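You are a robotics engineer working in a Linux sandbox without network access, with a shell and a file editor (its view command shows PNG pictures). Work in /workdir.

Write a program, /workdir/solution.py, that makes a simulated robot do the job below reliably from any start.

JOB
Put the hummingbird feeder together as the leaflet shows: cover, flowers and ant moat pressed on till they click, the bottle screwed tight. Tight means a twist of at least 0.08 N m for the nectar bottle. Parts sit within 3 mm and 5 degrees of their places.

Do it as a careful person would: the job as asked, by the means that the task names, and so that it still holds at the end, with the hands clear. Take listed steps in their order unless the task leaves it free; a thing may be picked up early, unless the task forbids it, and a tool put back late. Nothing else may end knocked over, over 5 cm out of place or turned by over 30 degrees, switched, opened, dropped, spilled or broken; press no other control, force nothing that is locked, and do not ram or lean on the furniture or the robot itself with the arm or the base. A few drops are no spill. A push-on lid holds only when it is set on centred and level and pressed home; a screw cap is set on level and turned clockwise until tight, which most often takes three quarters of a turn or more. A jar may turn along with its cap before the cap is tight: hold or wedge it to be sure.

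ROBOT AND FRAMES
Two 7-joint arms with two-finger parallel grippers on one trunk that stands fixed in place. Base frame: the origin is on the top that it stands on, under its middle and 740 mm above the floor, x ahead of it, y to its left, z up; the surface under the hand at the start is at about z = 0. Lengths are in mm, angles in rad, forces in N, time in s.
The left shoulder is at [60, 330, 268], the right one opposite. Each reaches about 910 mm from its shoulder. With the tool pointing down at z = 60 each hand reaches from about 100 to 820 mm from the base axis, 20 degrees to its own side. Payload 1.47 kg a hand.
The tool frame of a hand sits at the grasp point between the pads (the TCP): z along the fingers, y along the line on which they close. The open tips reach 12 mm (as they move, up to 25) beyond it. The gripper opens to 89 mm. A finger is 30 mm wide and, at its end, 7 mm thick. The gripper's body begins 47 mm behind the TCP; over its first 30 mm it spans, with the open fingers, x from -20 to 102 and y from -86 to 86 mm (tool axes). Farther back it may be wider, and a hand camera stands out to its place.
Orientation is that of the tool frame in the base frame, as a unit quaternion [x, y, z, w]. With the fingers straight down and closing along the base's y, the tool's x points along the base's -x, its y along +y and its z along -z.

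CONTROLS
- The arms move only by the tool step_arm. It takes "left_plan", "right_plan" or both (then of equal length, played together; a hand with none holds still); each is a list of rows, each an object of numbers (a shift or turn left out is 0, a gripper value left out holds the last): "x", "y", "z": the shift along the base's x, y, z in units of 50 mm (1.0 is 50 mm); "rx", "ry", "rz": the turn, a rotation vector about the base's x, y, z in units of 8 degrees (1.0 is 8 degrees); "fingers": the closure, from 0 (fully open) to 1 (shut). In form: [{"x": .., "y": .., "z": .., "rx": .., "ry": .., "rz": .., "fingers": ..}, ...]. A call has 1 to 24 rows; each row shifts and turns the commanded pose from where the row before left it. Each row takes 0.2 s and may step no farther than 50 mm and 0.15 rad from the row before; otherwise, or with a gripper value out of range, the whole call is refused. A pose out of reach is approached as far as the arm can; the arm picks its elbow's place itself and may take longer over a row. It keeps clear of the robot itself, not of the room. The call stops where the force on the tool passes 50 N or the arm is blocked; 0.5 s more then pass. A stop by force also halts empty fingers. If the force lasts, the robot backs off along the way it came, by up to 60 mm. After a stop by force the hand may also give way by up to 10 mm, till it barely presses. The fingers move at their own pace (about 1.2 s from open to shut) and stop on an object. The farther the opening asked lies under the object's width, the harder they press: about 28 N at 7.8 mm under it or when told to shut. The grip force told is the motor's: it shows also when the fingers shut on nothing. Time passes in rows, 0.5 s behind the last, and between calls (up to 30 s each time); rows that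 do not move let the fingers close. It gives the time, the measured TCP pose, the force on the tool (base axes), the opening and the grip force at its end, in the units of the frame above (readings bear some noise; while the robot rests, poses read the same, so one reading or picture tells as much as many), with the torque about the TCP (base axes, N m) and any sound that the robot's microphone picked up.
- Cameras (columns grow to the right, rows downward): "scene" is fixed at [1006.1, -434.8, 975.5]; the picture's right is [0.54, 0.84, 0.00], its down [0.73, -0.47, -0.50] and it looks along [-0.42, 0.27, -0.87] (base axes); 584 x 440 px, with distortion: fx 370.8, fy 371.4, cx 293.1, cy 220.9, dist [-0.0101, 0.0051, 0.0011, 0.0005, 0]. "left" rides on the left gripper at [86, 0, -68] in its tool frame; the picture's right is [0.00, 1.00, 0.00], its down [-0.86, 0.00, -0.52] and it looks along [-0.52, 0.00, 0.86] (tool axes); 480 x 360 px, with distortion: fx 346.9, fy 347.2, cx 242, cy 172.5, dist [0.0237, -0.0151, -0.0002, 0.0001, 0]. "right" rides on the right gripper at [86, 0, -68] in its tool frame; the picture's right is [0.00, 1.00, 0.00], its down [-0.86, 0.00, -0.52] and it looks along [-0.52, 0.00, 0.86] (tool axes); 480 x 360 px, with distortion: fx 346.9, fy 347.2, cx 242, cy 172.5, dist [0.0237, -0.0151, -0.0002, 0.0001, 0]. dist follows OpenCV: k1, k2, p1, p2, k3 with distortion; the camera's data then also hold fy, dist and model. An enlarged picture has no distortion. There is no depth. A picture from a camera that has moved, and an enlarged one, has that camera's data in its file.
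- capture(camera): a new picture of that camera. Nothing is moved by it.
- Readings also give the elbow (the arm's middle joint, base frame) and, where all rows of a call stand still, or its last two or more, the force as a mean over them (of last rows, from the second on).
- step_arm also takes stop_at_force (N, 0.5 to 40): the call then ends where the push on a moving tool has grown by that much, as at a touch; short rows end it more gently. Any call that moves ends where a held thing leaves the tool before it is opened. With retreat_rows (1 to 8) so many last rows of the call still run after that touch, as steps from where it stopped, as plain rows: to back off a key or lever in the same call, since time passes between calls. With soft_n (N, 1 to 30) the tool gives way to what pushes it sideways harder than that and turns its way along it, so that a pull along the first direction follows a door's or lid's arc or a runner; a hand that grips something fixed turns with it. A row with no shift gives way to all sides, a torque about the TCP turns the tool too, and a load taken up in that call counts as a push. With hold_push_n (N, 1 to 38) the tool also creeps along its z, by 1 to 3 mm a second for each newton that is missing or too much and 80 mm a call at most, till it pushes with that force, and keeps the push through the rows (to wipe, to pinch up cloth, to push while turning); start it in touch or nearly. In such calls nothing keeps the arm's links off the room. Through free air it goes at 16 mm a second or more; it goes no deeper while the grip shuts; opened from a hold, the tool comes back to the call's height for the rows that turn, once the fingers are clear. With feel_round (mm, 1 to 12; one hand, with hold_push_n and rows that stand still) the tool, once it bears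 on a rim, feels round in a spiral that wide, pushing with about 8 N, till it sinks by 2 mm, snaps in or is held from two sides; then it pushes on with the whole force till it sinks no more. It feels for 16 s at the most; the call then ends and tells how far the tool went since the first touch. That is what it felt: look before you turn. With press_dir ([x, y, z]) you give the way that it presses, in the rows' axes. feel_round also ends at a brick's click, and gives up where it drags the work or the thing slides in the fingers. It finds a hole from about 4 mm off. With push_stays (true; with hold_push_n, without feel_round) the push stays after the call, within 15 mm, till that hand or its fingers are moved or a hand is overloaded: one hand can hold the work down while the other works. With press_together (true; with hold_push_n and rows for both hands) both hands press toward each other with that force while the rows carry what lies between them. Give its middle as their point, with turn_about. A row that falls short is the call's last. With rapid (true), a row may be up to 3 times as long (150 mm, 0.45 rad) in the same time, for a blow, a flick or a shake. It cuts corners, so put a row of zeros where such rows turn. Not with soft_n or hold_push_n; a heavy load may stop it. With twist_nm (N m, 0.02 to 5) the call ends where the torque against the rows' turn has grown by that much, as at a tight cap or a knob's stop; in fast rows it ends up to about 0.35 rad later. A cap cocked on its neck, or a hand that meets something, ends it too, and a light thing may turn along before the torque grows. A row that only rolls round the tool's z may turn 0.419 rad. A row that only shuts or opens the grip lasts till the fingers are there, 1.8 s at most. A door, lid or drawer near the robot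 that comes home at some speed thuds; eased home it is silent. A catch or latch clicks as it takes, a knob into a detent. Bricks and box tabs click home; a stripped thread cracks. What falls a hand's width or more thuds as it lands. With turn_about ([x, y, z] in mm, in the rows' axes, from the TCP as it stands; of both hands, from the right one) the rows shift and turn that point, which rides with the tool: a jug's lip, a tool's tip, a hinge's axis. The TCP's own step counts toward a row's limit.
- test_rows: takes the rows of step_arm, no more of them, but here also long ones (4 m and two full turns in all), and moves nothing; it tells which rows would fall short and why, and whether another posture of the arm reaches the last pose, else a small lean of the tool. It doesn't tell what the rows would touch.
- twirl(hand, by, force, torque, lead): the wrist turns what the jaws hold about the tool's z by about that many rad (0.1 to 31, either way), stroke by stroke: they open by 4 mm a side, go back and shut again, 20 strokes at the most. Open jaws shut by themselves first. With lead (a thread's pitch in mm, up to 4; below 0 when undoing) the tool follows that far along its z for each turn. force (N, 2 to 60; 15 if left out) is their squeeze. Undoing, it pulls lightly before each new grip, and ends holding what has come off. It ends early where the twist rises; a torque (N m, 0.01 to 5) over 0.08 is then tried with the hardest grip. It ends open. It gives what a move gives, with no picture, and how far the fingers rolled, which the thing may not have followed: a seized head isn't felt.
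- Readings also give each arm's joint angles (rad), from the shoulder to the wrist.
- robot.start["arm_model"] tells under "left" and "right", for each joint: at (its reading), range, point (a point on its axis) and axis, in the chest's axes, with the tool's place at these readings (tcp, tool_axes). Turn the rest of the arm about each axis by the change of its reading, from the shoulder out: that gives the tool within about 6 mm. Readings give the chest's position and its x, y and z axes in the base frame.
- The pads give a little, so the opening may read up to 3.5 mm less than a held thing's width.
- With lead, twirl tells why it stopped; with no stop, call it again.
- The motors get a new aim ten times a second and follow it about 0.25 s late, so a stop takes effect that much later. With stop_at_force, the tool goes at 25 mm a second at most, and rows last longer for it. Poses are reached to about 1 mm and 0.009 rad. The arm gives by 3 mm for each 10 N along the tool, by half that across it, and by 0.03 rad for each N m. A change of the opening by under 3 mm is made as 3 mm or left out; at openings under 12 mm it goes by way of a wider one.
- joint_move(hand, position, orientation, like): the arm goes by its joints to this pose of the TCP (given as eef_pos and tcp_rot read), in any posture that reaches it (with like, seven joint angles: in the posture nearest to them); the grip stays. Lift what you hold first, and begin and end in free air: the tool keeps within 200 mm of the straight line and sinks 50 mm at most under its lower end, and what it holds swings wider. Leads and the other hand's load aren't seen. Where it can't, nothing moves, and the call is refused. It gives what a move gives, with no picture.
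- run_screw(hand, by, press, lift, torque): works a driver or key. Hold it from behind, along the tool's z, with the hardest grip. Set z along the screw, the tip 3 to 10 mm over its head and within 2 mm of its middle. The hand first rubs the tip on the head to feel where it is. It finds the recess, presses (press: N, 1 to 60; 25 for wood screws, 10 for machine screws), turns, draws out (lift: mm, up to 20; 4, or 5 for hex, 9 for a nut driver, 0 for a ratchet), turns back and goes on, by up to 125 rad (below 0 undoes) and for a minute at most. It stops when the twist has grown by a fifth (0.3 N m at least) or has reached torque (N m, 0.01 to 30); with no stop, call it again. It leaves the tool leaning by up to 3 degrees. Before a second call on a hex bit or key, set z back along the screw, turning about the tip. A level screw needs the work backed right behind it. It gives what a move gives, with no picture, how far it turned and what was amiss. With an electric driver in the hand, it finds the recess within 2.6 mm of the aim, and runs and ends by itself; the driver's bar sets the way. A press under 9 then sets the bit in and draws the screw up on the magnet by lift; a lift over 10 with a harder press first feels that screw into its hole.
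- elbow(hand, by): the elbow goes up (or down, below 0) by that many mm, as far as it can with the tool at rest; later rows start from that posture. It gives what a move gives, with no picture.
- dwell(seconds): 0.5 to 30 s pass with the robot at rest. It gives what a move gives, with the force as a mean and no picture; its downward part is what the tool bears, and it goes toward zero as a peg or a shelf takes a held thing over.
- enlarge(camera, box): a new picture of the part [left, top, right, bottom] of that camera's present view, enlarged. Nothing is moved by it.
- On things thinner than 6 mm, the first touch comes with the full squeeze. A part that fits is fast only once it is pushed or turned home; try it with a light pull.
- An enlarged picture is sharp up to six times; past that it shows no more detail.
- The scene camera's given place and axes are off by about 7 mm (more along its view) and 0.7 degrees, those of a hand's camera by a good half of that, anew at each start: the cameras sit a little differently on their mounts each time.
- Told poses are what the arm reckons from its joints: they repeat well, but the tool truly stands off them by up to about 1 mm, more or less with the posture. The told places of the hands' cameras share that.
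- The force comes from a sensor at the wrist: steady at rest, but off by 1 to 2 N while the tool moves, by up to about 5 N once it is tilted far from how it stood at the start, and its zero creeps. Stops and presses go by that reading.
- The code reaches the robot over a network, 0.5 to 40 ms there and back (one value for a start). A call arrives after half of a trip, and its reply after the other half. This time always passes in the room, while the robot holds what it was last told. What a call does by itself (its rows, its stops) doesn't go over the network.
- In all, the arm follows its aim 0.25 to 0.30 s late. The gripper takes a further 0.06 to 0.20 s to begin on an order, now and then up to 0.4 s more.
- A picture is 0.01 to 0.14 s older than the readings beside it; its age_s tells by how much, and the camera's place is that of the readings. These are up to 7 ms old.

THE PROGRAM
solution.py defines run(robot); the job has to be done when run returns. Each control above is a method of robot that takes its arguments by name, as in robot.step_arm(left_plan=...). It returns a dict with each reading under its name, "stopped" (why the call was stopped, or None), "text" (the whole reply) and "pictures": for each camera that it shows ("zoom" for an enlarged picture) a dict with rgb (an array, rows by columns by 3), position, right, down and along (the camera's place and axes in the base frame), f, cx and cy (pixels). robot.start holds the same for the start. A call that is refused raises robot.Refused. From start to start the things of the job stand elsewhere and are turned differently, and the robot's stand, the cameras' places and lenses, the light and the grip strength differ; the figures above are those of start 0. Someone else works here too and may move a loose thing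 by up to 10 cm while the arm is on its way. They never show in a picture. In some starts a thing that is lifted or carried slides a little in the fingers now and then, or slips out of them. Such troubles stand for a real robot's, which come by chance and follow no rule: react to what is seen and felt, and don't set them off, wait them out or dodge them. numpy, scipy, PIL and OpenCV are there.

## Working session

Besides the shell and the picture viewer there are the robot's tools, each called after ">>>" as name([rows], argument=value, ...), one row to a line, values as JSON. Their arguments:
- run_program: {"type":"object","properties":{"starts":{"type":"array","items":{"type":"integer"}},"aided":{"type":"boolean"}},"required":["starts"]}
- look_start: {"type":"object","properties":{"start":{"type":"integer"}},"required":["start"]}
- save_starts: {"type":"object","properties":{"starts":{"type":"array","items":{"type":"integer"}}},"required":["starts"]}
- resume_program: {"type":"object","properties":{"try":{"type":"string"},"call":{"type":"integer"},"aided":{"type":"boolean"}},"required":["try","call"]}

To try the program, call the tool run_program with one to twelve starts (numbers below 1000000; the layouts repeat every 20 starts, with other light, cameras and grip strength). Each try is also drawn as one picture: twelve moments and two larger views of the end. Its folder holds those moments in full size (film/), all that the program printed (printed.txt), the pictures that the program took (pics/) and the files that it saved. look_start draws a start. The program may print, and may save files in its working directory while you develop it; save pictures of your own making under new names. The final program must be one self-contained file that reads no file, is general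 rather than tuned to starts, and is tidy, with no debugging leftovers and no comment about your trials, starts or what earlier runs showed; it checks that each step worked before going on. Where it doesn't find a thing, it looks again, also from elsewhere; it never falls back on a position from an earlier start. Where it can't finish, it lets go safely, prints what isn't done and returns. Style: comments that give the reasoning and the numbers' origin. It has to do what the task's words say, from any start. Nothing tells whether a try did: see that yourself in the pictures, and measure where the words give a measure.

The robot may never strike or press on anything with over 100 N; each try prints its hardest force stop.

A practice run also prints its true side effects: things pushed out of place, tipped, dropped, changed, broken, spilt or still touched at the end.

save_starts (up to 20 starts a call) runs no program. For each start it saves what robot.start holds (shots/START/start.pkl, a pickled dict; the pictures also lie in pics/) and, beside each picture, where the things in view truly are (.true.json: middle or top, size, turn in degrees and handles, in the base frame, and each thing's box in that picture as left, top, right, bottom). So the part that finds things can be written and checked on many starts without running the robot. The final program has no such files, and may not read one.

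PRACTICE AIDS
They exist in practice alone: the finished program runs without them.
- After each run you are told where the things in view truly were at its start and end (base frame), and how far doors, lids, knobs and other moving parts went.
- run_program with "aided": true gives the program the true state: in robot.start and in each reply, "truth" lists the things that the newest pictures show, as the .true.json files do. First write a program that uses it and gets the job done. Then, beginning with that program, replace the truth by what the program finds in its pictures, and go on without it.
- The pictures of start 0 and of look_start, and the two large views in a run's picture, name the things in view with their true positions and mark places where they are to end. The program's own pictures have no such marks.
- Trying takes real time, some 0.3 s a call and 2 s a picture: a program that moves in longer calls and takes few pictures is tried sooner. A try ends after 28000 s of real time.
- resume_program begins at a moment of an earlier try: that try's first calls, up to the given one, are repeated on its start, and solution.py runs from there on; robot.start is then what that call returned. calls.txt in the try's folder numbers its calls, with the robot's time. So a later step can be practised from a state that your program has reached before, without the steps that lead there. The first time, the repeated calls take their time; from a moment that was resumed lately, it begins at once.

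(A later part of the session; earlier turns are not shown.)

```bash
cd /workdir && cat src/40_rig.py
```

```text
# ---------------------------------------------------------------- moving and looking

# In transit the hand stays over all that may lie on the table unseen.
UNSEEN = np.array([[0, 0, 5000, 45.0]])


def other(hand):
    return 'left' if hand == 'right' else 'right'


def outward(hand):
    return np.sign(SHOULDER[hand][1])


def from_shoulder(hand, places):
    return np.linalg.norm((places - SHOULDER[hand])[..., :2], axis=-1)


def camera_pose(at, along):
    """The tool pose that puts its camera at a place, looking along a way, with the picture level."""
    along = unit(along)
    right = unit(np.cross(Z, along))
    return compose((at, np.c_[right, np.cross(along, right), along]), invert(CAMERA_MOUNT))


def drawn_back(pose, by):
    return shifted(pose, -by * pose[1][:, 2])


class Rig:
    """The robot with its latest readings and what is known to be in its way. One arm works at a
    time; the other waits, folded up high."""

    def __init__(self, robot):
        self.robot, self.now, self.parked = robot, dict(robot.start), set()
        self.clicked = False  # whether a click was heard since a part was last brought to its seat
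        self.fits = 0  # how many push fits hold, by their sounds: they snap home and pop apart
        self.zero = {hand: np.zeros(3) for hand in HANDS}  # what the force sensors read untouched
        self.correction = {hand: NO_CORRECTION for hand in HANDS}
        self.calibration = {hand: 0.0 for hand in HANDS}
        self.mount = {hand: compose(invert(self.pose(hand)), told_pose(robot.start['pictures'][hand]))
                      for hand in HANDS}
        self.load = {hand: NO_BALLS for hand in HANDS}
        self.waiting = {hand: self.balls(hand)[:5] for hand in HANDS}  # each arm as last parked
        self.trail = {hand: [] for hand in HANDS}  # both ends of each leg since the arm was parked
        self.barred = {hand: [] for hand in HANDS}  # postures in which it met something unknown
        self.obstacles = {}
        # No wall stands within these discs (x, y, radius): round the mast, round the arms' feet,
        # which need this room to turn, round the hands as they started and straight ahead.
        self.free = [(0, 0, 125), (480, 0, 250)]
        for hand in HANDS:
            self.free += [(*SHOULDER[hand][:2], 190), (*self.pose(hand)[0][:2], 120), (400, 300 * outward(hand), 200)]

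    def call(self, control, **arguments):
        reply = getattr(self.robot, control)(**arguments)
        self.now.update(reply)
        heard = str(reply.get('heard'))
        self.clicked |= 'snap' in heard
        self.fits += heard.count('snap') - heard.count('pop')
        return reply

    def pose(self, hand):
        return np.array(self.now[hand + '_eef_pos']), Rotation.from_quat(self.now[hand + '_tcp_rot']).as_matrix()

    def joints(self, hand):
        return np.array(self.now[hand + '_joint angles'])

    def width(self, hand):
        return self.now[hand + '_gripper_width']

    def twist(self, hand):
        return self.now[hand + '_wrist_torque'][2]

    def force(self, hand):
        return self.now[hand + '_force'] - self.zero[hand]

    def force_at_rest(self, hand):
        self.call('dwell', seconds=0.5)
        return self.force(hand)

    def tare(self, hand):
        self.zero[hand] += self.force_at_rest(hand)

    def balls(self, hand):
        (at, rotation), load = self.pose(hand), self.load[hand]
        return np.vstack([robot_balls(hand, self.joints(hand), self.width(hand)),
                          np.c_[at + load[:, :3] @ rotation.T, load[:, 3]]])

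    def columns(self, without=()):
        return np.vstack([NO_BALLS] + [each for thing, each in self.obstacles.items() if thing not in without])

    def space(self, hand, width=None, without=(), extra=NO_BALLS, loaded=True, planning=False):
        """The room for one arm. For planning, the other arm counts as parked."""
        columns = np.vstack([extra, self.columns(without)])
        second = self.waiting[other(hand)] if planning else self.balls(other(hand))
        fixed = np.vstack([MAST_BALLS, second])
        return Space(hand, self.width(hand) if width is None else width, columns, fixed,
                     np.array(self.free, float), self.load[hand] if loaded else NO_BALLS, self.barred[hand])

    def free_hands(self, place):
        """The empty hands, first the one that is handier for a place or is at work already."""
        return sorted((hand for hand in HANDS if not len(self.load[hand])), key=lambda hand: (
            max(abs(from_shoulder(hand, place) - 420), 130) + 100 * (hand in self.parked)))

    def use(self, hand):
        self.park(other(hand))
        self.parked.discard(hand)

    def park(self, hand, best=0.9):
        """Folds an arm up, if it can be turned outward by the best angle."""
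        if hand not in self.parked:
            options = list(product((0.9, 0.45, 0.0), around(6)))
            ways = [[(SHOULDER[hand] + 210 * heading(out * outward(hand)) + 290 * Z, turn(yaw * Z) @ DOWN)]
                    for out, yaw in options]
            try:
                self.reach(hand, ways, np.array([2 * abs(out - best) for out, _ in options]))
            except NoWay:
                if not self.trail[hand]:
                    raise
                self.retrace(hand)
                return self.park(hand, best)
            self.parked.add(hand)
            self.waiting[hand], self.trail[hand] = self.balls(hand), []

    def retrace(self, hand):
        """Backs out of a tight corner along the last two legs, which were free on the way in."""
        earlier, last = self.trail[hand][:-4], self.trail[hand][-4:]
        for joints in last[::-1]:
            self.leg(hand, joints)
        self.trail[hand] = earlier

    def reach(self, hand, ways, extra_costs=0.0, space=None, least_gap=0.0):
        """Travels to the first pose of the cheapest of the ways and returns that way's index."""
        costs, joints = (space or self.space(hand)).postures(ways, self.joints(hand), least_gap)
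        costs = costs + extra_costs
        order = [int(i) for i in np.argsort(costs) if np.isfinite(costs[i])]
        for count, spare, search in ((4, 12, False), (1, 12, True), (4, 5, False), (3, 3, True)):
            for i in order[:count]:
                legs = self.space(hand, extra=UNSEEN).path(self.joints(hand), joints[i],
                                                           self.trail[hand][-10:], spare, search)
                if legs and all(self.leg(hand, each) for each in legs):
                    return i
        raise NoWay(f'the {hand} hand finds no way there')

    def leg(self, hand, joints, splits=3):
        """Goes to a posture along the straight line in joint space. False if that is refused."""
        start = self.joints(hand)
        if not bulges(hand, start, joints):
            with suppress(self.robot.Refused):
                stopped = self.joint_move(hand, joints)
                if stopped and 'left the tool' not in stopped:
                    self.barred[hand].append(self.joints(hand))
                    self.joint_move(hand, start)
                if stopped:
                    raise Failed(f'the {hand} arm was stopped: {stopped}')
                self.trail[hand] += [start, joints]
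                return True
        return splits > 0 and all(self.leg(hand, end, splits - 1) for end in ((start + joints) / 2, joints))

    def joint_move(self, hand, joints):
        position, rotation = tool_at(hand, joints)
        return self.call('joint_move', hand=hand, position=position.tolist(), like=joints.tolist(),
                         orientation=Rotation.from_matrix(rotation).as_quat().tolist())['stopped']

    def step(self, hand, rows, **options):
        """Plays rows and says why they were stopped, if they were."""
        return self.call('step_arm', **{hand + '_plan': rows}, **options)['stopped']

    def rows(self, hand, pose):
        at, rotation = self.pose(hand)
        shift, spin = pose[0] - at, turn_between(rotation, pose[1])
        count = int(np.ceil(max(length(shift) / 30, length(spin) / 0.12, 1)))
        values = np.r_[shift / 50, np.degrees(spin) / 8] / count
        return [dict(zip(('x', 'y', 'z', 'rx', 'ry', 'rz'), values.tolist()))] * min(count, 24)

    def line(self, hand, pose):
        stopped = self.step(hand, self.rows(hand, pose))
        if 'left the tool' in str(stopped):  # no obstacle; the opening tells what is still held
            stopped = self.step(hand, self.rows(hand, pose))
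        if stopped:
            raise Failed(f'the {hand} arm was stopped: {stopped}')

    def shift(self, hand, by):
        self.line(hand, shifted(self.pose(hand), by))

    def feel(self, hand, pose, force=3.5):
        """Goes straight to a pose unless it touches something. Returns how far short it ended."""
        self.step(hand, self.rows(hand, pose), stop_at_force=force)
        return length(pose[0] - self.pose(hand)[0])

    def push(self, hand, force):
        """Bears straight down with a force, which lasts till the next move."""
        self.step(hand, [{}] * 2, hold_push_n=force, press_dir=[0, 0, -1])

    def roll(self, hand, angle, step, **options):
        """Turns the hand about the upright, clockwise from above, in rows of at most step rad."""
        count = min(int(abs(angle) / step) + 1, 24)
        return self.step(hand, [{'rz': -np.degrees(np.clip(angle / count, -step, step)) / 8}] * count, **options)

    def spin(self, hand):
        """The last joint's angle, counted clockwise from above when the fingers point down."""
        return self.joints(hand)[6] * SENSE[hand][6]

    def free_roll(self, hand, without):
        """The least and the most spin to which the hand can roll from where it is."""
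        spins = np.linspace(-2.9, 2.9, 59)
        joints = np.tile(self.joints(hand), (len(spins), 1))
        joints[:, 6] = spins * SENSE[hand][6]
        blocked = spins[self.space(hand, without=without).gaps(joints).min(0) < 3]
        first = blocked[blocked < self.spin(hand)].max(initial=-3.0) + 0.1
        last = blocked[blocked >= self.spin(hand)].min(initial=3.0) - 0.1
        if last - first < 1.9:
            raise NoWay(f'the {hand} hand has no room to turn')
        return first, last

    def fingers(self, hand, width):
        self.step(hand, [{'fingers': float(np.clip(1 - width / OPEN, 0, 1))}])

    def view_of(self, hand, picture):
        balls = {each: self.balls(each) for each in HANDS}
        if hand not in HANDS:
            return View(picture, balls)
        return View(picture, balls, hand, self.correction[hand], self.mount[hand], self.width(hand))

    def capture(self, camera):
        return self.view_of(camera, self.call('capture', camera=camera)['pictures'][camera])

    def enlarge(self, hand, box):
        return self.view_of(hand, self.call('enlarge', camera=hand, box=[float(b) for b in box])['pictures']['zoom'])

    def close_up(self, hand, point, size):
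        """An enlarged picture, at least size mm wide and high, round a point."""
        picture = self.robot.start['pictures'][hand]
        at, axes = compose(compose(self.pose(hand), self.mount[hand]), self.correction[hand])
        x, y, depth = (point - at) @ axes
        high, wide = picture['rgb'].shape[:2]
        half = vec(wide, high) / 2 * np.clip(picture['f'] * size / max(depth, 1) / high, 1 / 6, 1)
        middle = vec(picture['cx'], picture['cy']) + picture['f'] * vec(x, y) / max(depth, 1)
        middle = np.clip(middle, half, vec(wide, high) - half)
        view = self.enlarge(hand, np.r_[middle - half, middle + half])
        view.far = depth
        return view

    def calibrate(self, hand):
        """Finds how the camera truly sits from where it shows the open fingers, which stand in the
        picture's lower corners. Before a dark background it is tried again at the next stop."""
        if self.calibration[hand] > 0.9 or self.width(hand) < OPEN - 2:
            return
        views = [self.enlarge(hand, box) for box in ((0, 210, 200, 360), (280, 210, 480, 360))]
        for view in views:
            view.robot_mask[:] = 0
        tool, camera = views[0].tool, (views[0].at, views[0].axes)
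        # The camera may sit 10 mm off, but the fit only holds on to edges within about 3 mm.
        steps = (0, 4, -4, 8, -8)
        for off in sorted((vec(right, 0, along) for right in steps for along in steps), key=length):
            seen, share = fit(fingers_shape(self.width(hand)), shifted(tool, camera[1] @ off), views,
                              (4, 4, 4, 0.005, 0.005, 0.005), (7, 5, 3, 2, 1, 0.6), tool[1])
            if share > self.calibration[hand]:
                self.calibration[hand] = share
                self.correction[hand] = compose(invert(views[0].told), compose(tool, compose(invert(seen), camera)))
            if share > 0.9:
                return

    def aim(self, hand, point, distance, spread, shunned=()):
        """Puts the camera at a distance from a point, with a free sight of all within spread mm of
        it, and if it can not from the shunned directions."""
        sides = np.array([heading(yaw) * np.cos(up) + Z * np.sin(up) for yaw in around(12) for up in (1.3, 1.05, 0.8, 0.55)])
        space = self.space(hand)
        steps = np.linspace(0.3, 0.9, 9)
        sight = point + distance * steps[:, None] * sides[:, None]
        widths = spread * (1 - steps)
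        robot = np.vstack([space.fixed, self.balls(hand)[:5]])
        blocked = -np.minimum(space.room_gaps(sight, widths).min((0, 2)), ball_gaps(sight, widths, robot))
        costs = 2 * np.abs(np.arcsin(sides[:, 2]) - 1.05) + 0.15 * np.clip(blocked, 0, 40)
        for side in shunned:
            costs += 1.5 * (sides @ side > 0.85)
        return sides[self.reach(hand, [[camera_pose(point + side * distance, -side)] for side in sides], costs, least_gap=12)]
```

```bash
cd /workdir && cat src/50_table.py
```

```text
# ---------------------------------------------------------------- keeping track of the parts

# Where each hand's camera surveys from, 540 mm up (x, y outward, heading in degrees): ahead, out
# to its own side, back at the robot's feet and across the middle.
SURVEY_STOPS = (400, 250, 12), (370, 250, 100), (590, 260, 180), (380, 400, -90)
NOT_SURVEYED = np.array([[0, 0, 5000, 290.0]])  # higher than the leaflet
SPOTS = np.array([(x, y, 0.0) for x in range(100, 720, 15) for y in range(-450, 451, 15)])


class Part:
    """One thing on the table. Its pose is None while it is missing, and rough till a close view
    bears it out."""

    def __init__(self, kind):
        self.kind, self.shape, self.name = kind, kind.shape, kind.name
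        self.pose = self.view = None
        self.last_place = None  # where it was before it went missing
        self.missed_at = []  # where it was looked for in vain
        self.seen_from = []  # the directions of the close looks so far
        self.misses = []  # the hands and grips that were tried on it
        self.taken_from = []  # the tool's rotations in those tries
        self.laid_at = []  # where it was put down so far
        self.given_room_by = []  # the things that were moved out of its way
        self.leeway = 150  # whoever laid it down had this much room for a hand round it
        self.failures = 0  # how often in a row it was not got hold of
        self.tries = self.doubts = 0

    @property
    def place(self):
        return self.shape.middle(self.pose)

    def doubt(self, why):
        """A picture that doesn't bear the part out stops the work on it. But the light may be at
        fault, so each third time the fingers' touch has to do."""
        self.doubts += 1
        if self.doubts % 3:
            raise Failed(f'the {self.name} {why}')


class Table:
    """Where the parts are, loose or mounted in the feeder, and how they are found again."""

    def __init__(self, rig):
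        self.rig, self.leaflet = rig, None
        names = ('basin', 'ring', 'cover', 'bottle', 'moat', 'board') + ('flower',) * 4
        self.parts = [Part(KINDS[name]) for name in names]
        self.basin, self.ring, self.cover, self.bottle, self.moat, self.board = self.parts[:6]
        self.flowers = self.parts[6:]
        self.frame = np.zeros(3), np.eye(3)  # the feeder's foot, with x toward a port of the cover
        self.mounted = {}  # for each part in the feeder, where its foot is in that frame
        self.standing_room = [(0, 0)] + [SHOULDER[hand][:2] for hand in HANDS]

    @property
    def anchor(self):
        """The mounted part that shows best where the feeder is."""
        return [part for part in (self.basin, self.ring, self.cover) if part in self.mounted][-1]

    def note(self, part, pose, view=None):
        """Records a pose, with the view that bears it out."""
        if part in self.mounted:
            return self.note_mounted(part, pose, view)
        part.pose, part.view = pose, view
        if pose is None:
            self.rig.obstacles.pop(part, None)
        else:
            self.rig.obstacles[part] = part.shape.columns(pose) + (view is None) * vec(0, 0, 5, 5)
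        if view is not None:
            self.rig.free.append((*part.place[:2], part.leeway))

    def note_mounted(self, part, pose, view):
        """The feeder counts as standing where it was, till a close view shows it elsewhere."""
        if view is None:
            part.pose = pose or compose(self.frame, (self.mounted[part], np.eye(3)))
        else:
            self.set_frame(pose[0], turn(azimuth(pose[1][:, 0]) * Z) if part is self.cover else self.frame[1])

    def set_frame(self, place, rotation):
        self.frame = place * (1, 1, 0), rotation
        for part, seat in self.mounted.items():
            self.mount(part, seat)

    def mount(self, part, seat):
        self.mounted[part] = seat
        part.pose = compose(self.frame, (seat, np.eye(3)))
        self.rig.obstacles[part] = part.shape.columns(part.pose)

    def unmount(self, part):
        del self.mounted[part]
        self.note(part, part.pose)

    def seats(self, part):
        """Where a part can go, in the feeder's frame: on the axis, or in a port that is free."""
        if part not in self.flowers:
            return [part.kind.seat * Z]
        return [port + part.kind.seat * Z for port in PORTS
                if all(length((seat - port)[:2]) > 1 for seat in self.mounted.values())]

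    def place_of(self, seat):
        return self.frame[0] + self.frame[1] @ seat

    def floors(self, part):
        """A function that gives the heights on which the part can lie at a place, likeliest first."""
        def heights(place):
            if part in self.mounted:
                return [self.mounted[part][2]]
            raised = []  # heights, each with how far inside its edge the place is
            if self.board.pose is not None and part is not self.board:
                local = (place - self.board.pose[0]) @ self.board.pose[1]
                raised.append((12.0, (vec(172.5, 35) - np.abs(local[:2])).min()))
            off_axis = length((place - self.frame[0])[:2])
            if self.cover in self.mounted:
                raised.append((43.0, 63 - off_axis))
            for seat in self.seats(part) if self.mounted else ():
                apart = length((place - self.place_of(seat))[:2])
                raised.append((seat[2] + part.kind.loose, -apart / 2))
            on_spokes = self.ring in self.mounted and part in self.flowers and 53 < off_axis < 100
            return (sorted((height for height, inside in raised if inside > -10), reverse=True)
                    + [0.0] * all(inside < 10 for _, inside in raised) + [33.0] * on_spokes)
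        return heights

    def spot_costs(self, places, part, room, ignored=()):
        """How bad places are for setting a part down with room mm round its middle. Both hands
        should get there with the fingers down, and turn all round without meeting what is tall."""
        columns = self.rig.columns([part, *ignored])
        beside = np.linalg.norm(places[:, None, :2] - columns[:, :2], axis=-1) - columns[:, 2]
        known = np.array(self.standing_room, float)
        shortfalls = (
            (room - beside.min(1, initial=room), 12),
            (part.shape.size / 2 + 10 - beside.min(1, initial=room), 1),
            (175 - beside[:, columns[:, 3] > 100].min(1, initial=175), 15),
            (240 - np.linalg.norm(places, axis=1), 15),  # the mast
            (50 + outside_by(known[outline_of(known)], places[:, :2]), 20),  # the table's edge
            *((np.abs(from_shoulder(hand, places) - 445) - 155, 25) for hand in HANDS))
        return sum(np.maximum(short, 0) / per_unit for short, per_unit in shortfalls)

    def neighbours(self, part, within):
        """The other parts that lie within some mm of a part's middle, the nearest first."""
        gaps = {each: (np.linalg.norm(columns[:, :2] - part.place[:2], axis=1) - columns[:, 2]).min()
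                for each, columns in self.rig.obstacles.items() if each in self.parts and each is not part}
        return sorted((each for each in gaps if gaps[each] < within), key=gaps.get)

    def free_spot(self, part, near, room):
        """The best place a little way from a given one, and its cost. One that has not helped the
        part before is the worse for it."""
        away = np.linalg.norm((SPOTS - near)[:, :2], axis=1)
        costs = self.spot_costs(SPOTS, part, room) + np.abs(away - 70) / 1000
        for place in part.laid_at:
            costs += 2 * (np.linalg.norm((SPOTS - place)[:, :2], axis=1) < 60)
        return SPOTS[costs.argmin()], costs.min()

    def survey(self):
        """Looks over all that the arms can reach, in stereo pairs that also show what is tall. The
        last view is the scene camera's, which helps where a hand's camera is overexposed."""
        rig, pairs = self.rig, []
        rig.obstacles.setdefault('tall', NOT_SURVEYED)
        for hand in sorted(HANDS, key=lambda each: each in rig.parked):
            rig.use(hand)
            scene = rig.capture('scene')  # the second time round both arms are out of its way
            stops = [(vec(x, y * outward(hand), 540), np.radians(way * outward(hand)))
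                     for x, y, way in SURVEY_STOPS]
            while stops:
                poses = [camera_pose(at, heading(way + aside) * 0.62 - Z * 0.79)
                         for at, way in stops for aside in (0, 0.25, -0.25)]
                ways = [[shifted(pose, side * 30 * pose[1][:, 1]) for side in sides]
                        for pose in poses for sides in ((1, -1), (-1, 1))]
                try:
                    choice = rig.reach(hand, ways, np.tile([0, 0, 0.6, 0.6, 0.6, 0.6], len(stops)))
                except NoWay:
                    break  # the other stops overlap these
                rig.calibrate(hand)
                first = rig.capture(hand)
                rig.line(hand, ways[choice][1])
                pairs.append((first, rig.capture(hand)))
                del stops[choice // 6]
        if not pairs:
            raise Failed('no camera gets a view of the table')
        if not self.mounted:
            self.leaflet, rig.obstacles['tall'] = tall_things(pairs)
            if self.leaflet is not None:
                self.standing_room += [corner[:2] for corner in self.leaflet[:2]]
        return [view for pair in pairs for view in pair] + [scene]

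    def take_stock(self):
        views = self.survey()
        self.spot(views, [part for part in self.parts if part.pose is None])
        if self.board.pose is not None:
            sockets = self.board.place + SOCKETS @ self.board.pose[1].T
            views.sort(key=lambda view: -view.shows(sockets).sum() * view.pixels_per_mm(sockets[1]))
            any(self.refine_board(view) for view in views[:4])

    def refine_board(self, view):
        """Its long edges fit as well end for end or slid along, so those are tried too. The fit wins
        that has the most points borne out, less those that are not."""
        (at, rotation), found = self.board.pose, []
        for end, slide in product((0, np.pi), [0] + both_ways(10, 20, 32)):
            pose, share = fit(BOARD, (at + slide * rotation[:, 0], rotation @ turn(end * Z)), [view],
                              (10, 10, 0.2, 0.002, 0.002, 0.05), (12, 8, 5, 3, 2))
            shown = view.shows(outline_points(BOARD, pose, view)).sum()
            found.append((pose, shown * (share - 0.3 - 0.01 * end - length(pose[0] - at) / 1000), share))
        pose, _, share = best_of(found)
        return self.accept(self.board, pose, share, view)

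    def spot(self, views, parts, bounds=REACHED):
        """Gives each missing part the best place in the views that nothing else explains."""
        alike = {part.shape.colour for part in parts if part not in self.mounted}
        for view in views:
            for each in self.mounted:
                if each.shape.colour in alike:
                    view.hide(each.shape, each.pose, 6)
        top = TopView(views, self.leaflet, *bounds)
        if self.mounted:
            top.vouch_for(self.frame[0], 100)
        places = {kind: top.places(kind.pattern, kind.half) for kind in {each.kind for each in parts}}
        for part in parts:
            def merit(found):
                score, place, _ = found
                for each in self.parts:
                    if (each.pose is not None and each not in self.mounted
                            and each.shape.colour == part.shape.colour
                            and length((each.place - place)[:2]) < each.shape.size / 2):
                        score -= 1 if each.kind is part.kind or each.view is not None else 0.3
                return score - self.is_mounted_at(part, place, 45)

            def rank(found):
                return merit(found) - 0.25 * sum(length((at - found[1])[:2]) < 30 for at in part.missed_at)

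            best = max((found for found in places[part.kind] if merit(found) > 0.33), key=rank, default=None)
            if best is not None:
                self.guess(part, best[1], turn(best[2] * Z) @ part.kind.rests[0][0])
                self.standing_room.append(best[1][:2])

    def is_mounted_at(self, part, place, within):
        """Whether another part of its kind sits in the feeder there. To pull at that one would lift
        the whole feeder."""
        return any(each.kind is part.kind and each is not part and length((self.place_of(seat) - place)[:2]) < within
                   for each, seat in self.mounted.items())

    def guess(self, part, place, rotation):
        self.note(part, part.shape.standing(rotation, place, self.floors(part)(place)[0]))

    def look_at(self, place, distance, spread, shunned=()):
        """Aims an empty hand's camera at a place. Returns the hand, if one gets a view of it, and
        the side that it looks from."""
        for hand in self.rig.free_hands(place):
            self.rig.use(hand)
            for farther in (1, 1.5, 2.2):
                try:
                    return hand, self.rig.aim(hand, place, distance * farther, spread, shunned)
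                except NoWay:
                    continue
        return None, None

    def searches(self, part):
        """Views in which to seek a missing part, each with the corners of what they show well: twice
        from higher up over its last place, then of the whole table for a few guesses, and last the
        scene camera's alone."""
        sides = []
        for _ in range(0 if part.last_place is None else 2):
            hand, side = self.look_at(part.last_place, 400, 100, sides)
            if hand:
                sides.append(side)
                yield [self.rig.capture(hand)], (part.last_place[:2] - 330, part.last_place[:2] + 330)
        views = self.survey()
        yield from [(views, REACHED)] * 3 + [(views[-1:], REACHED)] * 2

    def locate(self, part):
        """Looks closely at a part, and seeks it if it isn't where it was."""
        if part.pose is not None:
            part.last_place = part.place * (1, 1, 0)
            if self.study(part):
                return
        if part in self.flowers and any(each in self.mounted for each in self.flowers):
            self.locate_feeder()  # to tell it from those in the feeder, which may have shifted
        for views, bounds in self.searches(part):
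            self.spot(views, [part], bounds)
            if part.pose is not None and self.study(part):
                return
        raise Missing(f'the {part.name} is nowhere to be seen')

    def locate_feeder(self):
        self.locate(self.ring if self.ring in self.mounted else self.basin)

    def study(self, part):
        """Takes a close look at a part, and at what lies so near that the fingers must mind it."""
        size = part.shape.size
        hand, side = self.look_at(part.place, 165 + 0.55 * size, size / 2, part.seen_from[-2:])
        part.seen_from += [side] * bool(hand)
        if not hand or not self.identify(part, hand):
            part.missed_at.append(part.place)
            self.note(part, None)
            return False
        for each in self.neighbours(part, size / 2 + 30):
            if each is self.board or (each.view is None and each not in self.mounted):
                self.identify(each, hand)
        # In the feeder the cover's outline merges with the basin's, so the ring has to lead to it.
        if part is self.ring and self.cover in self.mounted:
            self.follow(self.cover, hand, (3, 2, 1.2))
        return True

    def close_up(self, part, hand, margin):
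        """A picture of a part without what stands before it, is mounted over it or looks like it."""
        view = self.rig.close_up(hand, part.place, part.shape.size + margin)
        order = list(self.mounted)
        rank = order.index(part) if part in order else len(order)
        for each in self.parts:
            if each is part or each.pose is None or (each.view is None and each not in order):
                continue
            if each.kind is part.kind or each in order[rank:]:
                view.hide(each.shape, each.pose)
            elif part not in order or each not in order:
                view.hide(each.shape, each.pose, before=part.place)
        return view

    def identify(self, part, hand):
        """Finds a part anew, at or near its place, in a picture from where the hand is."""
        view = self.close_up(part, hand, 60)
        if part is self.board:
            return self.refine_board(view)
        pose, share = recognise(part.kind, view, part.place, self.floors(part))
        return self.accept(part, spokes_turned(pose, view) if part is self.ring else pose, share, view)

    def confirm(self, part, hand):
        """Sees that a loose part is still as it was, if enough of it shows from where the hand is."""
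        view = self.close_up(part, hand, 50)
        return shown_share(part.shape, part.pose, view) < 0.35 or self.accept(
            part, *measure(part.shape, part.pose, view, self.floors(part)), view)

    def follow(self, part, hand, reaches, held=None):
        """Measures a mounted part anew, looking past the part that the hand holds."""
        view = self.close_up(part, hand, 20)
        if held is not None:
            view.hide(held.part.shape, compose(view.tool, held.pose))
        level = 6, 6, 0.3, 0.003, 0.003  # the feeder may have slid or turned, but not tipped
        pose, share = fit(part.shape, part.pose, [view], (*level, 0.15), reaches)
        if part is self.cover:
            rotation = ports_turned(pose, self.frame[1], view, self.seats(self.flowers[0]))
            pose, share = fit(COVER, (pose[0], rotation), [view], (*level, 0.001), (2, 1.2))
        return self.accept(part, pose, share, view)

    def track(self, hand, held=None):
        """Measures where the feeder is now. For the moat the bottle tells it better still, as that
        is half as far from the camera."""
        found = self.follow(self.anchor, hand, (12, 8, 5, 3, 2, 1.2), held)
        if found and (self.moat in self.mounted or held and held.part is self.moat):
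            self.follow(self.bottle, hand, (5, 3, 2, 1.2), held)
        return found

    def accept(self, part, pose, share, view):
        good = share > part.kind.enough and not self.is_mounted_at(part, part.shape.middle(pose), 22)
        if good:
            self.note(part, pose, view)
        return good
```

```bash
cd /workdir && sed -n 1,340p src/60_job.py
```

```text
# ---------------------------------------------------------------- the job

LIFT = 55.0
HOVER = 25.0  # how far over the feeder a part waits while both are measured
TRIES = 8


@dataclass
class Held:
    part: Part
    hand: str
    grip: Grip
    width: float  # what the jaws read when they had shut on it
    origin: tuple  # the tool's pose then

    def __post_init__(self):
        self.pose = compose(invert(self.origin), self.part.pose)  # the part's, in the tool frame
        self.gripped = self.pose  # kept till it slides, so that small errors of sight don't add up


@dataclass
class Target:
    """Somewhere to put a part: a seat in the feeder, or else a place on the table."""
    place: np.ndarray
    tilt: float = 0.0  # None for as it lay
    cost: float = 0.0
    seat: np.ndarray = None
    awkward: tuple = (0,) * len(COMPASS)  # what it costs later if its top points each of those ways


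def pick_ways(part, grip, pose=None):
    """Ways in to the part and up with it, and their costs: the jaws had best close level, and
    otherwise than in an earlier try."""
    grasps = grip.on(pose or part.pose)
    ways = [[drawn_back(grasp, part.kind.back), grasp, shifted(grasp, LIFT * Z)] for grasp in grasps]
    tried = [sum(length(turn_between(grasp[1], each)) < 0.4 for each in part.taken_from) for grasp in grasps]
    return ways, np.array([1.5 * abs(grasp[1][2, 1]) for grasp in grasps]) + 0.7 * np.array(tried)


def put_rotations(held, tilt):
    """The rotations in which a held part can be put down at a tilt, or without one as it lay."""
    if tilt is None:
        return [turn(yaw * Z) @ held.origin[1] @ held.pose[1] for yaw in around(16)]
    axis = held.pose[1][:, 2]
    across = unit(np.cross(Y, axis))
    jaws_level = np.c_[across, np.cross(axis, across), axis].T @ held.pose[1]
    return [rotation @ jaws_level for each in {tilt, -tilt} for rotation in leaning(each, around(16))]


def put_ways(held, targets):
    """Ways down to the targets with a held part and back without it, and their costs."""
    kind, gripper, ways, costs = held.part.kind, hand_balls(held.grip.opening), [], []
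    for target in targets:
        for rotation in put_rotations(held, target.tilt):
            resting = kind.shape.standing(rotation, target.place, target.place[2])
            tool = compose(resting, invert(held.pose))
            # Where the fingers would meet the table first, the part drops the last few mm.
            lowest = (tool[0][2] + gripper[:, :3] @ tool[1][2] - gripper[:, 3]).min()
            drop = np.clip(1.5 - lowest, 0, 6)
            tool = shifted(tool, drop * Z)
            ways.append([shifted(tool, (kind.entry + HOVER) * Z), tool, drawn_back(tool, kind.back)])
            lean = COMPASS @ rotation[:, 2]
            costs.append(target.cost + 0.1 * drop + lean.max() * target.awkward[lean.argmax()])
    return ways, np.array(costs)


def sweep_way(start, shift):
    return [shifted(start, by) for by in (LIFT * Z, 0 * Z, shift / 2, shift, shift + LIFT * Z)]


def nudge_ways(table, flower):
    """Ways for the shut fingers to push a flower, upright or leaning, and their costs."""
    fingers, ways, costs = fingers_shape(0).points - tip_reach(0) * Z, [], []
    place = vec(*flower.place[:2], flower.shape.lowest(flower.pose))
    ends = sum(table.spot_costs(place + far * COMPASS, flower, 60) for far in (35, 70))
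    for (way, cost), back, aside, roll in product(zip(COMPASS, ends), (0, 0.45, 0.9), (0, 0.4, -0.4), around(4)):
        rotation = turn(azimuth(way) * Z) @ turn(aside * X) @ turn(-back * Y) @ turn(roll * Z) @ DOWN
        tips = place - 33 * way - 22 * aside * np.cross(Z, way) + (3 - (fingers @ rotation[2]).min()) * Z
        ways.append(sweep_way((tips - tip_reach(0) * rotation[:, 2], rotation), 80 * way))
        costs.append(cost + back + abs(aside))
    return ways, np.array(costs)


class Job:
    """The steps of the leaflet. Each is a method that says whether it is done, and is called again
    till it is, so that after any mishap the work goes on from what is then seen."""

    def __init__(self, robot):
        self.rig = Rig(robot)
        self.table = Table(self.rig)
        self.held = None
        self.home = set()  # the parts that have clicked or are tight

    def run(self):
        table = self.table
        steps = [('finding the parts', self.find_parts, 1),
                 ('the ring', self.lay_ring, 1),
                 ('the cover', lambda: self.click_in([table.cover]), 1),
                 ('the flowers', self.add_flowers, 3),
                 ('the bottle', self.screw_in, 1),
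                 ('the ant moat', lambda: self.click_in([table.moat]), 1)]
        while steps and self.persist(*steps[0]):
            del steps[0]
        self.persist('clearing the hands', self.clear_hands, 1)
        undone = [step[0] for step in steps] + ['a part that came loose again'] * (self.loose_fits() > 0)
        print('Not done: ' + ', '.join(undone) if undone else 'The feeder is assembled.')

    def persist(self, name, step, patience):
        """Calls a step till it is done. A fit or a plan that breaks down is one more mishap."""
        mishap = False
        for _ in range(TRIES * patience):
            try:
                if mishap:
                    self.recover()
                    mishap = False
                if step():
                    return True
            except (Failed, self.rig.robot.Refused, ValueError, IndexError, cv2.error) as why:
                print(f'{name}: {why}')
                mishap = True
        return False

    # ------------------------------------------------------------ the steps

    def find_parts(self):
        """Lifts both hands over the leaflet's height first, as its place is not known yet."""
        for hand in HANDS:
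            height = self.rig.pose(hand)[0][2]
            if height < 325:
                self.rig.shift(hand, (330 - height) * Z)
        self.table.take_stock()
        return True

    def lay_ring(self):
        """Stands the basin where both hands can work on it, and lays the ring over it."""
        table = self.table
        basin, ring = table.basin, table.ring
        if basin not in table.mounted:
            table.locate(basin)
            here = basin.pose[0] * (1, 1, 0)
            site, cost = table.free_spot(basin, here, 120)
            if table.spot_costs(here[None], basin, 120, [ring])[0] > cost + 1 and self.move(basin, site):
                return False
            table.frame = here, np.eye(3)
            table.mount(basin, np.zeros(3))
        table.locate(ring)
        # The ring gives no click. It is on when it is seen to lie level on the basin's flange.
        seat = table.seats(ring)[0]
        off = ring.pose[0] - table.place_of(seat)
        if abs(off[2]) < 2 and length(off[:2]) < 12 and tilt_of(ring.pose) < 0.03:
            table.mount(ring, seat)
            table.note(ring, ring.pose, ring.view)
            return True
        if self.bring(ring):
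            self.release()
            table.unmount(ring)
        return False

    def add_flowers(self):
        """A bottle that lies on the drying board rolls far at the least jolt, so it is laid on the
        table before the flowers are taken from round it. Flat on the table, it keeps its middle
        22 mm or more from the board."""
        table, bottle = self.table, self.table.bottle
        if bottle.tries < 3 and bottle.pose is not None and table.board in table.neighbours(bottle, 15):
            bottle.tries += 1
            table.locate(bottle)
            self.move(bottle, self.handy_spot(bottle, bottle.place))
        return self.click_in(table.flowers)

    def click_in(self, parts):
        """Gets one more of the parts home, and says whether that was the last."""
        table = self.table
        part = min((each for each in parts if each not in self.home),
                   key=lambda each: (each not in table.mounted, each.pose is None, each.tries))
        part.tries += 1
        if part not in table.mounted:
            self.find(part)
            if not self.bring(part):
                return False
            self.press(self.held.hand, part)
            self.release()
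        if self.loose_fits(part):
            self.tamp(part)
        if not self.rig.clicked:
            table.unmount(part)
            raise Failed(f'the {part.name} does not click')
        self.settle(part)
        if self.home.issuperset(parts):
            self.mend()
        return self.home.issuperset(parts)

    def loose_fits(self, *joining):
        """How many clicks are still to be heard, of the parts that were home and of any more."""
        return max(sum(bool(part.kind.tamp) for part in self.home.union(joining)) - self.rig.fits, 0)

    def mend(self):
        """If something was heard to pop apart, presses one part after the other till it clicks."""
        for part in list(self.table.mounted):
            if part.kind.tamp and self.loose_fits():
                try:
                    self.tamp(part)
                except Failed:
                    self.recover()

    def screw_in(self):
        """Stands the bottle in the cover's boss, takes it anew from above and turns it tight."""
        table = self.table
        if table.bottle not in table.mounted:
            table.locate(table.bottle)
            if not self.bring(table.bottle):
                return False
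            self.release()
        self.screw(table.bottle)
        self.settle(table.bottle)
        return True

    def clear_hands(self):
        self.recover()
        for hand in sorted(HANDS, key=lambda each: each in self.rig.parked):
            self.rig.park(hand)
        return True

    def settle(self, part):
        self.table.mount(part, self.table.mounted[part] * (1, 1, 0) + part.kind.seat * Z)
        self.home.add(part)

    # ------------------------------------------------------------ taking and putting down

    def pick_space(self, part, hand, grip, planning=False):
        at, rotation = part.pose
        snags = [(*(at + rotation @ (x, y, 0))[:2], radius, at[2] + top)
                 for x, y, radius, top in part.kind.snags]
        return self.rig.space(hand, grip.opening, [part], np.reshape(snags, (-1, 4)), planning=planning)

    def plan(self, part, targets):
        """The hand, grip and target that cost least from taking a part to putting it, or None."""
        options = [(grip.cost + 0.4 * rank + part.misses.count((hand, grip)), hand, grip, target)
                   for rank, hand in enumerate(self.rig.free_hands(part.place))
                   for grip in part.kind.grips for target in targets
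                   if grip.seats or target.seat is None]
        best, least, picks = None, np.inf, {}
        for cost, hand, grip, target in sorted(options, key=lambda each: each[0] + each[3].cost):
            if cost + target.cost + 0.3 > least:
                break  # no later option can be much better
            if (hand, grip) not in picks:
                ways, costs = pick_ways(part, grip)
                space = self.pick_space(part, hand, grip, planning=True)
                costs = costs + space.postures(ways, least_gap=0.5)[0]
                grasp = ways[costs.argmin()][1]
                picks[hand, grip] = costs.min(), Held(part, hand, grip, grip.width, grasp)
            taking, held = picks[hand, grip]
            if cost + target.cost + taking + 0.3 < least:
                ways, costs = put_ways(held, [target])
                space = self.rig.space(hand, grip.opening, [part], planning=True)
                cost += taking + (space.postures(ways, least_gap=0.5)[0] + costs).min()
                if cost < least:
                    best, least = (hand, grip, target), cost
        return best

    def rests(self, part, place):
        """Targets on the table. With its top toward the robot a part is the easier to take again."""
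        awkward = 0.5 + 0.5 * COMPASS @ unit(place)
        if part is self.table.bottle:
            awkward += self.retaking_costs(part, place)
        return [Target(place, tilt, 3 * rank, awkward=awkward) for rank, tilt in enumerate((*part.kind.lay, None))]

    def retaking_costs(self, bottle, place):
        """Few grips bring the bottle into the feeder, so they are tried out for each way in which it
        can be laid. As it may roll a little, the neighbouring ways count too."""
        costs = np.full(len(COMPASS), 8.0)
        poses = [BOTTLE.standing(each, place) for each in leaning(np.pi / 2, around(len(COMPASS), np.pi))]
        for hand, grip in product(HANDS, (grip for grip in bottle.kind.grips if grip.seats)):
            ways = [way for pose in poses for way in pick_ways(bottle, grip, pose)[0]]
            space = self.rig.space(hand, grip.opening, [bottle], loaded=False, planning=True)
            costs = np.minimum(costs, space.postures(ways, least_gap=3)[0].reshape(len(poses), -1).min(1))
        return (np.roll(costs, 1) + 2 * costs + np.roll(costs, -1)) / 4

    def handy_spot(self, part, near):
        return self.table.free_spot(part, near, part.shape.size / 2 + 45)[0]

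    def bring(self, part):
        """Takes a part into its seat and keeps hold of it there. If no grip allows that, it is only
        laid down more handily or given more room, and the answer is False."""
        table = self.table
        if part.failures < 3:
            plan = self.plan(part, [Target(table.place_of(seat), seat=seat) for seat in table.seats(part)])
            if plan is not None:
                self.pick(part, *plan[:2])
                self.insert(plan[2].seat)
                return True
            if self.move(part, self.handy_spot(part, part.place)):
                return False
        part.failures = 0
        self.make_room(part)
        return False

    def move(self, part, place):
        targets = self.rests(part, place)
        plan = self.plan(part, targets)
        if plan is not None:
            self.pick(part, *plan[:2])
            self.put_down(targets)
            part.laid_at.append(place)
        return plan is not None

    def pick(self, part, hand, grip):
        rig, table = self.rig, self.table
        rig.use(hand)
        rig.fingers(hand, grip.opening)
        part.misses.append((hand, grip))  # if it is needed again, this grip did not do
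        part.failures += 1
        choice = rig.reach(hand, *pick_ways(part, grip), self.pick_space(part, hand, grip), 0.5)
        part.taken_from.append(rig.pose(hand)[1])
        if not table.confirm(part, hand):
            part.doubt('is no longer as it was')
        way = pick_ways(part, grip)[0][choice]
        if np.isinf(self.pick_space(part, hand, grip).postures([way], least_gap=-2)[0][0]):
            raise Failed(f'the {part.name} has shifted out of this grip\'s reach')
        grasp = way[1]
        rig.line(hand, drawn_back(grasp, part.kind.back - 10))
        if rig.feel(hand, grasp, 5) > 3:
            raise Failed(f'the fingers met something on their way to the {part.name}')
        rig.fingers(hand, 0)
        width = rig.width(hand)
        if not 0.6 * grip.width < width < grip.width + 4:
            rig.fingers(hand, grip.opening)
            raise Failed(f'the fingers missed the {part.name}')
        # Along the tool's y the jaws have centred the part, whatever the arm missed by.
        missed = (rig.pose(hand)[0] - grasp[0]) @ grasp[1] * (1, 0, 1)
        self.held = Held(part, hand, grip, width, shifted(grasp, grasp[1] @ missed))
        table.note(part, None)
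        self.note_load()
        self.lift()
        self.look_in_hand()
        part.failures = 0

    def lift(self):
        """Straight up, or from under an overhang first out sideways, just off the table."""
```

```bash
cd /workdir && sed -n 341,660p src/60_job.py
```

```text
        rig, hand = self.rig, self.held.hand
        at, rotation = rig.pose(hand)
        space = rig.space(hand)
        shifts = np.vstack([reach * COMPASS for reach in (0, 40, 80, 120)])
        rotations = np.tile(rotation, (len(shifts), 1, 1))
        costs = np.linalg.norm(shifts, axis=1) / 10 + sum(
            weight * space.overlaps(at + share * shifts + up * Z, rotations)
            for weight, share, up in ((1, 1, LIFT), (0.3, 1, 10), (0.3, 0.6, 10), (0.3, 0.3, 10)))
        shift = shifts[costs.argmin()]
        if shift.any():
            for step in (10 * Z, 10 * Z + shift):
                rig.feel(hand, (at + step, rotation), 5)
            at = at + shift
        rig.line(hand, (at + LIFT * Z, rotation))
        self.check_hold()

    def holding(self):
        return self.rig.width(self.held.hand) > 0.7 * self.held.width

    def check_hold(self):
        if not self.holding():
            raise Failed(f'the {self.held.part.name} slipped out')

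    def note_load(self):
        (at, rotation), balls = self.held.pose, self.held.part.shape.balls
        self.rig.load[self.held.hand] = np.c_[at + balls[:, :3] @ rotation.T, balls[:, 3]]

    def look_in_hand(self):
        """Measures the held part, which can slide and turn between the pads."""
        held = self.held
        shape = HELD_RING if held.part is self.table.ring else held.part.shape
        middle = shape.middle(compose(self.rig.pose(held.hand), held.pose))
        view = self.rig.close_up(held.hand, middle, shape.size + 20)
        pose, share = measure_held(shape, held.gripped, view)
        if share < 0.5:
            return held.part.doubt('is not in the fingers as it should be')
        held.pose = pose
        if length(pose[0] - held.gripped[0]) > 4:
            held.gripped = pose
        self.note_load()

    def carry(self, ways, costs):
        """Takes the held part to the top of the best of the ways, and returns that way's bottom."""
        held = self.held
        self.rig.use(held.hand)
        space = self.rig.space(held.hand, held.grip.opening, loaded=False)
        choice = self.rig.reach(held.hand, ways, costs, space, -1)
        self.check_hold()
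        return ways[choice][1]

    def put_down(self, targets):
        """Sets the held part on the table: at a target, else where it came from, else right below."""
        held, goal = self.held, None
        for ways, costs in (put_ways(held, targets), ([[shifted(held.origin, LIFT * Z), held.origin]], 0)):
            with suppress(NoWay):
                goal = goal or self.carry(ways, costs)
        tool = self.rig.pose(held.hand)
        below = shifted(tool, -held.part.shape.lowest(compose(tool, held.pose)) * Z)
        self.rig.feel(held.hand, goal or below)
        self.release()

    def release(self):
        """Opens the fingers and draws back. A part that is not mounted is guessed to be below."""
        rig, held = self.rig, self.held
        part, tool = held.part, rig.pose(held.hand)
        rig.fingers(held.hand, held.grip.opening)
        self.held, rig.load[held.hand] = None, NO_BALLS
        if part not in self.table.mounted:
            pose = compose(tool, held.pose)
            self.table.guess(part, part.shape.middle(pose), pose[1])
        rig.line(held.hand, drawn_back(tool, part.kind.back))

    def recover(self):
        """After a mishap: gets the hands out of tight places, and empty."""
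        rig = self.rig
        if self.held and (not self.holding() or self.held.part in self.table.mounted):
            self.release()
        for hand in HANDS:
            pose = rig.pose(hand)
            if rig.space(hand, loaded=False).gaps(rig.joints(hand)).min() < 15 and pose[0][2] < 250:
                loaded = len(rig.load[hand])
                rig.feel(hand, shifted(pose, LIFT * Z) if loaded else drawn_back(pose, 70), 10)
        if self.held:
            spot = self.handy_spot(self.held.part, rig.pose(self.held.hand)[0])
            self.put_down(self.rests(self.held.part, spot))

    # ------------------------------------------------------------ tight corners

    def find(self, part):
        """Locates a loose part. A flower can hide under the ring, so the feeder is moved off it."""
        try:
            self.table.locate(part)
        except Missing:
            if part in self.table.flowers and part.given_room_by.count(self.table.ring) < 3:
                part.given_room_by.append(self.table.ring)
                self.shove()
            raise

    def make_room(self, part):
        """Does one more thing for a part that no hand gets at, the safest first."""
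        rig, table = self.rig, self.table
        for hand, out in product(HANDS, (0.0, 0.9)):
            if from_shoulder(hand, part.place) < 150:  # the shoulder's bulge may hang over it
                rig.use(hand)
                rig.park(hand, out)
                if self.move(part, self.handy_spot(part, part.place)):
                    return
        for each in table.neighbours(part, part.shape.size / 2 + part.leeway - 80):
            if each in part.given_room_by or each is table.board:
                continue
            part.given_room_by.append(each)
            if each not in table.mounted:
                table.locate(each)
                away = each.place + 120 * unit(each.place - part.place)
                if self.move(each, self.handy_spot(each, away)):
                    return
            elif each is table.ring and self.shove(part):
                return
        # A push is the least sure, so first the arm is allowed some way beyond the fence.
        if not (part in table.flowers and part.leeway > 150 and self.nudge(part)):
            part.leeway = min(part.leeway + 75, 300)
            raise Failed(f'no hand gets at the {part.name}')

    def shove(self, away_from=None):
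        """Slides the feeder 80 mm over the table. The open fingers cradle the ring's rim, which
        they meet 93 mm from the axis, with their tips just over a flower that may lie there."""
        table = self.table
        table.locate_feeder()
        centre = table.frame[0]
        costs = sum(table.spot_costs(centre + far * COMPASS, table.ring, 120, table.mounted)
                    for far in (40, 80))
        if away_from is not None:
            costs += 6 * COMPASS @ unit(away_from.place - centre)
        ways = [sweep_way((centre - 103 * way + (30 + tip_reach(OPEN)) * Z, turn(azimuth(way) * Z) @ DOWN),
                          90 * way) for way in COMPASS]
        gone = self.sweep(ways, costs, OPEN, table.mounted)
        if gone is not None:
            table.set_frame(centre + gone * 8 / 9, table.frame[1])
            table.locate_feeder()
        return gone is not None

    def nudge(self, flower):
        """Pushes a flower some 70 mm over the table with the tips of the shut fingers."""
        ways, costs = nudge_ways(self.table, flower)
        gone = self.sweep(ways, costs, 0, [flower])
        if gone is not None:
            self.table.guess(flower, flower.place + gone * 7 / 8, flower.pose[1])
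        return gone is not None

    def sweep(self, ways, costs, opening, pushed):
        """Goes along the best of the ways. Returns how far that went sideways, or None."""
        rig = self.rig
        for hand in rig.free_hands(ways[0][0][0]):
            rig.use(hand)
            rig.fingers(hand, opening)
            with suppress(NoWay):
                _, start, _, end, _ = ways[rig.reach(hand, ways, costs, rig.space(hand, without=pushed), 0.5)]
                if rig.feel(hand, start) < 3:
                    rig.feel(hand, end, 8)
                gone = (rig.pose(hand)[0] - start[0]) * (1, 1, 0)
                rig.shift(hand, LIFT * Z - gone / 10)
                return gone
        return None

    # ------------------------------------------------------------ joining

    def insert(self, seat):
        """Lowers the held part into its seat, as far as it goes without force."""
        rig, table, held = self.rig, self.table, self.held
        part, hand, kind = held.part, held.hand, held.part.kind
        self.carry(*put_ways(held, [Target(table.place_of(seat))]))
        rig.clicked = False
        # The chamfers catch a part from 2 mm off; after two misses it is tried that far aside.
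        for aside in (0 * X, 0 * X, 2.5 * X, -2.5 * X, 2.5 * Y, -2.5 * Y):
            self.look_in_hand()
            if not table.track(hand, held):
                if not self.peek():
                    table.locate_feeder()
                self.carry(*put_ways(held, [Target(table.place_of(seat))]))
                self.look_in_hand()
            rotation = rig.pose(hand)[1] @ held.pose[1]
            upright = swing(rotation[:, 2], Z) @ rotation
            if self.lower(compose((table.place_of(seat) + aside, upright), invert(held.pose))):
                if part is table.cover:
                    table.frame = table.frame[0], upright
                table.mount(part, seat + kind.loose * Z)
                return
        raise Failed(f'the {part.name} does not go in')

    def peek(self):
        """Tracks the feeder from a pose nearby in which the held part hides less of it. That keeps
        the part low, whereas it has to wait high up if the other hand must come and look."""
        rig, held, anchor = self.rig, self.held, self.table.anchor
        view = rig.capture(held.hand)
        view.hide(held.part.shape, compose(view.tool, held.pose))
        at, rotation = view.tool
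        poses = [(at + 70 * way + up * Z, turn(nod * rotation[:, 1]) @ rotation)
                 for way in (0 * X, *COMPASS[::2]) for up in (15, 60) for nod in (0, 0.4, -0.4)]
        # Load and fingers keep their place in the picture, so it is as if the feeder moved.
        shown = [shown_share(anchor.shape, compose(view.tool, compose(invert(pose), anchor.pose)), view)
                 for pose in poses]
        with suppress(NoWay):
            rig.reach(held.hand, [[pose] for pose in poses], -10 * np.array(shown), least_gap=10)
        return self.table.track(held.hand, held)

    def lower(self, goal):
        """One try at the seat. If the part stays on the rim, it is raised again."""
        rig, hand, kind = self.rig, self.held.hand, self.held.part.kind
        rig.tare(hand)
        # Each move takes up what the one before missed by.
        for height in (kind.entry + HOVER / 2, kind.entry + 5, -1):
            if rig.feel(hand, shifted(goal, height * Z)) > 2.5:
                break
        self.check_hold()
        stop = rig.pose(hand)
        if rig.clicked or stop[0][2] - goal[0][2] < min(kind.loose + 4, (kind.loose + kind.entry) / 2):
            return True
        rig.line(hand, shifted(stop, 8 * Z))
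        if rig.force_at_rest(hand)[2] < -1:  # it has caught after all, and the feeder hangs on it
            rig.feel(hand, stop)
            return True
        rig.line(hand, shifted(goal, (kind.entry + HOVER) * Z))
        return False

    def press(self, hand, part):
        """Bears down harder and harder till the part clicks or the fingers slide down it, then
        eases off. The arm yields like a spring, so each 3 mm that it is sent on add about 5 N.

        Under load it also creeps sideways, and a few N on the moat would pry the cover off. So it
        gives way to that force."""
        rig = self.rig
        start, sent = rig.pose(hand)[0], np.zeros(3)
        while (self.loose_fits(part) and rig.force(hand)[2] < 43 and sent[2] > -60
               and start[2] - rig.pose(hand)[0][2] < part.kind.loose + 3):
            step = rig.force(hand) * (0.5, 0.5, 0) - 3 * Z
            rig.shift(hand, step)
            sent += step
        rig.shift(hand, rig.pose(hand)[0] - start - sent)

    def come_above(self, part, opening, height, rise):
        """Brings a hand, fingers down, over a mounted part. Returns it and the pose in which the
        finger tips are at a height over the part's foot."""
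        rig, table = self.rig, self.table

        def goal(rotation):
            return part.pose[0] + (height + tip_reach(opening)) * Z, rotation

        for hand in rig.free_hands(part.place):
            rig.use(hand)
            rig.fingers(hand, opening)
            poses = [goal(turn(yaw * Z) @ DOWN) for yaw in around(12)]
            try:
                choice = rig.reach(hand, [[shifted(pose, rise * Z), pose] for pose in poses],
                                   space=rig.space(hand, without=[part]), least_gap=-1)
            except NoWay:
                continue
            if not table.track(hand):
                table.locate_feeder()
                raise Failed('the feeder was not where it had been')
            rig.line(hand, shifted(goal(poses[choice][1]), (rise - 10) * Z))
            return hand, goal(poses[choice][1])
        raise NoWay(f'no hand gets over the {part.name}')

    def tamp(self, part):
        """Presses a part home with the finger tips on its top, where they cannot slide."""
        rig = self.rig
        hand, goal = self.come_above(part, *part.kind.tamp, 35)
        rig.tare(hand)
        rig.feel(hand, shifted(goal, -5 * Z))
        if abs(rig.pose(hand)[0][2] - goal[0][2]) < 3.5:
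            self.press(hand, part)
        rig.shift(hand, 35 * Z)

    def screw(self, bottle):
        """Turns the bottle clockwise in strokes of the wrist. The push keeps the thread in mesh and
        wedges the feeder on the table, which then holds about 0.2 N m against the turning."""
        rig = self.rig
        hand, goal = self.come_above(bottle, 72, 75, 70)
        standing = rig.feel(hand, goal) < 3
        first, last = rig.free_roll(hand, [bottle])
        zero, turned, tight = rig.twist(hand), 0.0, False
        while standing and not tight and turned < 32:
            rig.roll(hand, first - rig.spin(hand), 0.41)
            rig.fingers(hand, 0)
            standing = abs(rig.width(hand) - 54) < 3
            if standing:
                # Tight comes after about 13 rad. Far past that, the feeder must be turning along.
                push = 15 if turned < 19 else 21
                if rig.roll(hand, last - 0.9 - first, 0.21, hold_push_n=push, twist_nm=0.06):
                    tight = self.tighten(hand, push, zero)
                turned += max(rig.spin(hand) - first, 1)
                rig.push(hand, 1.5)
            rig.fingers(hand, 72)
        rig.shift(hand, 70 * Z)
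        if not standing:
            self.table.unmount(bottle)
            raise Failed('the bottle does not stand in the cover')
        if not tight:
            raise Failed('the bottle does not get tight')

    def tighten(self, hand, push, zero):
        """Turns on in small steps, as a stop by twist gives a little back, till the twist is twice
        the 0.08 N m that is asked, or has stayed well over it."""
        over = 0
        for _ in range(8):
            self.rig.roll(hand, 0.1, 0.21, hold_push_n=push)
            twist = abs(self.rig.twist(hand) - zero)
            over = over + 1 if twist > 0.105 else 0
            if twist > 0.155 or over == 4:
                return True
        return False


def run(robot):
    Job(robot).run()
```

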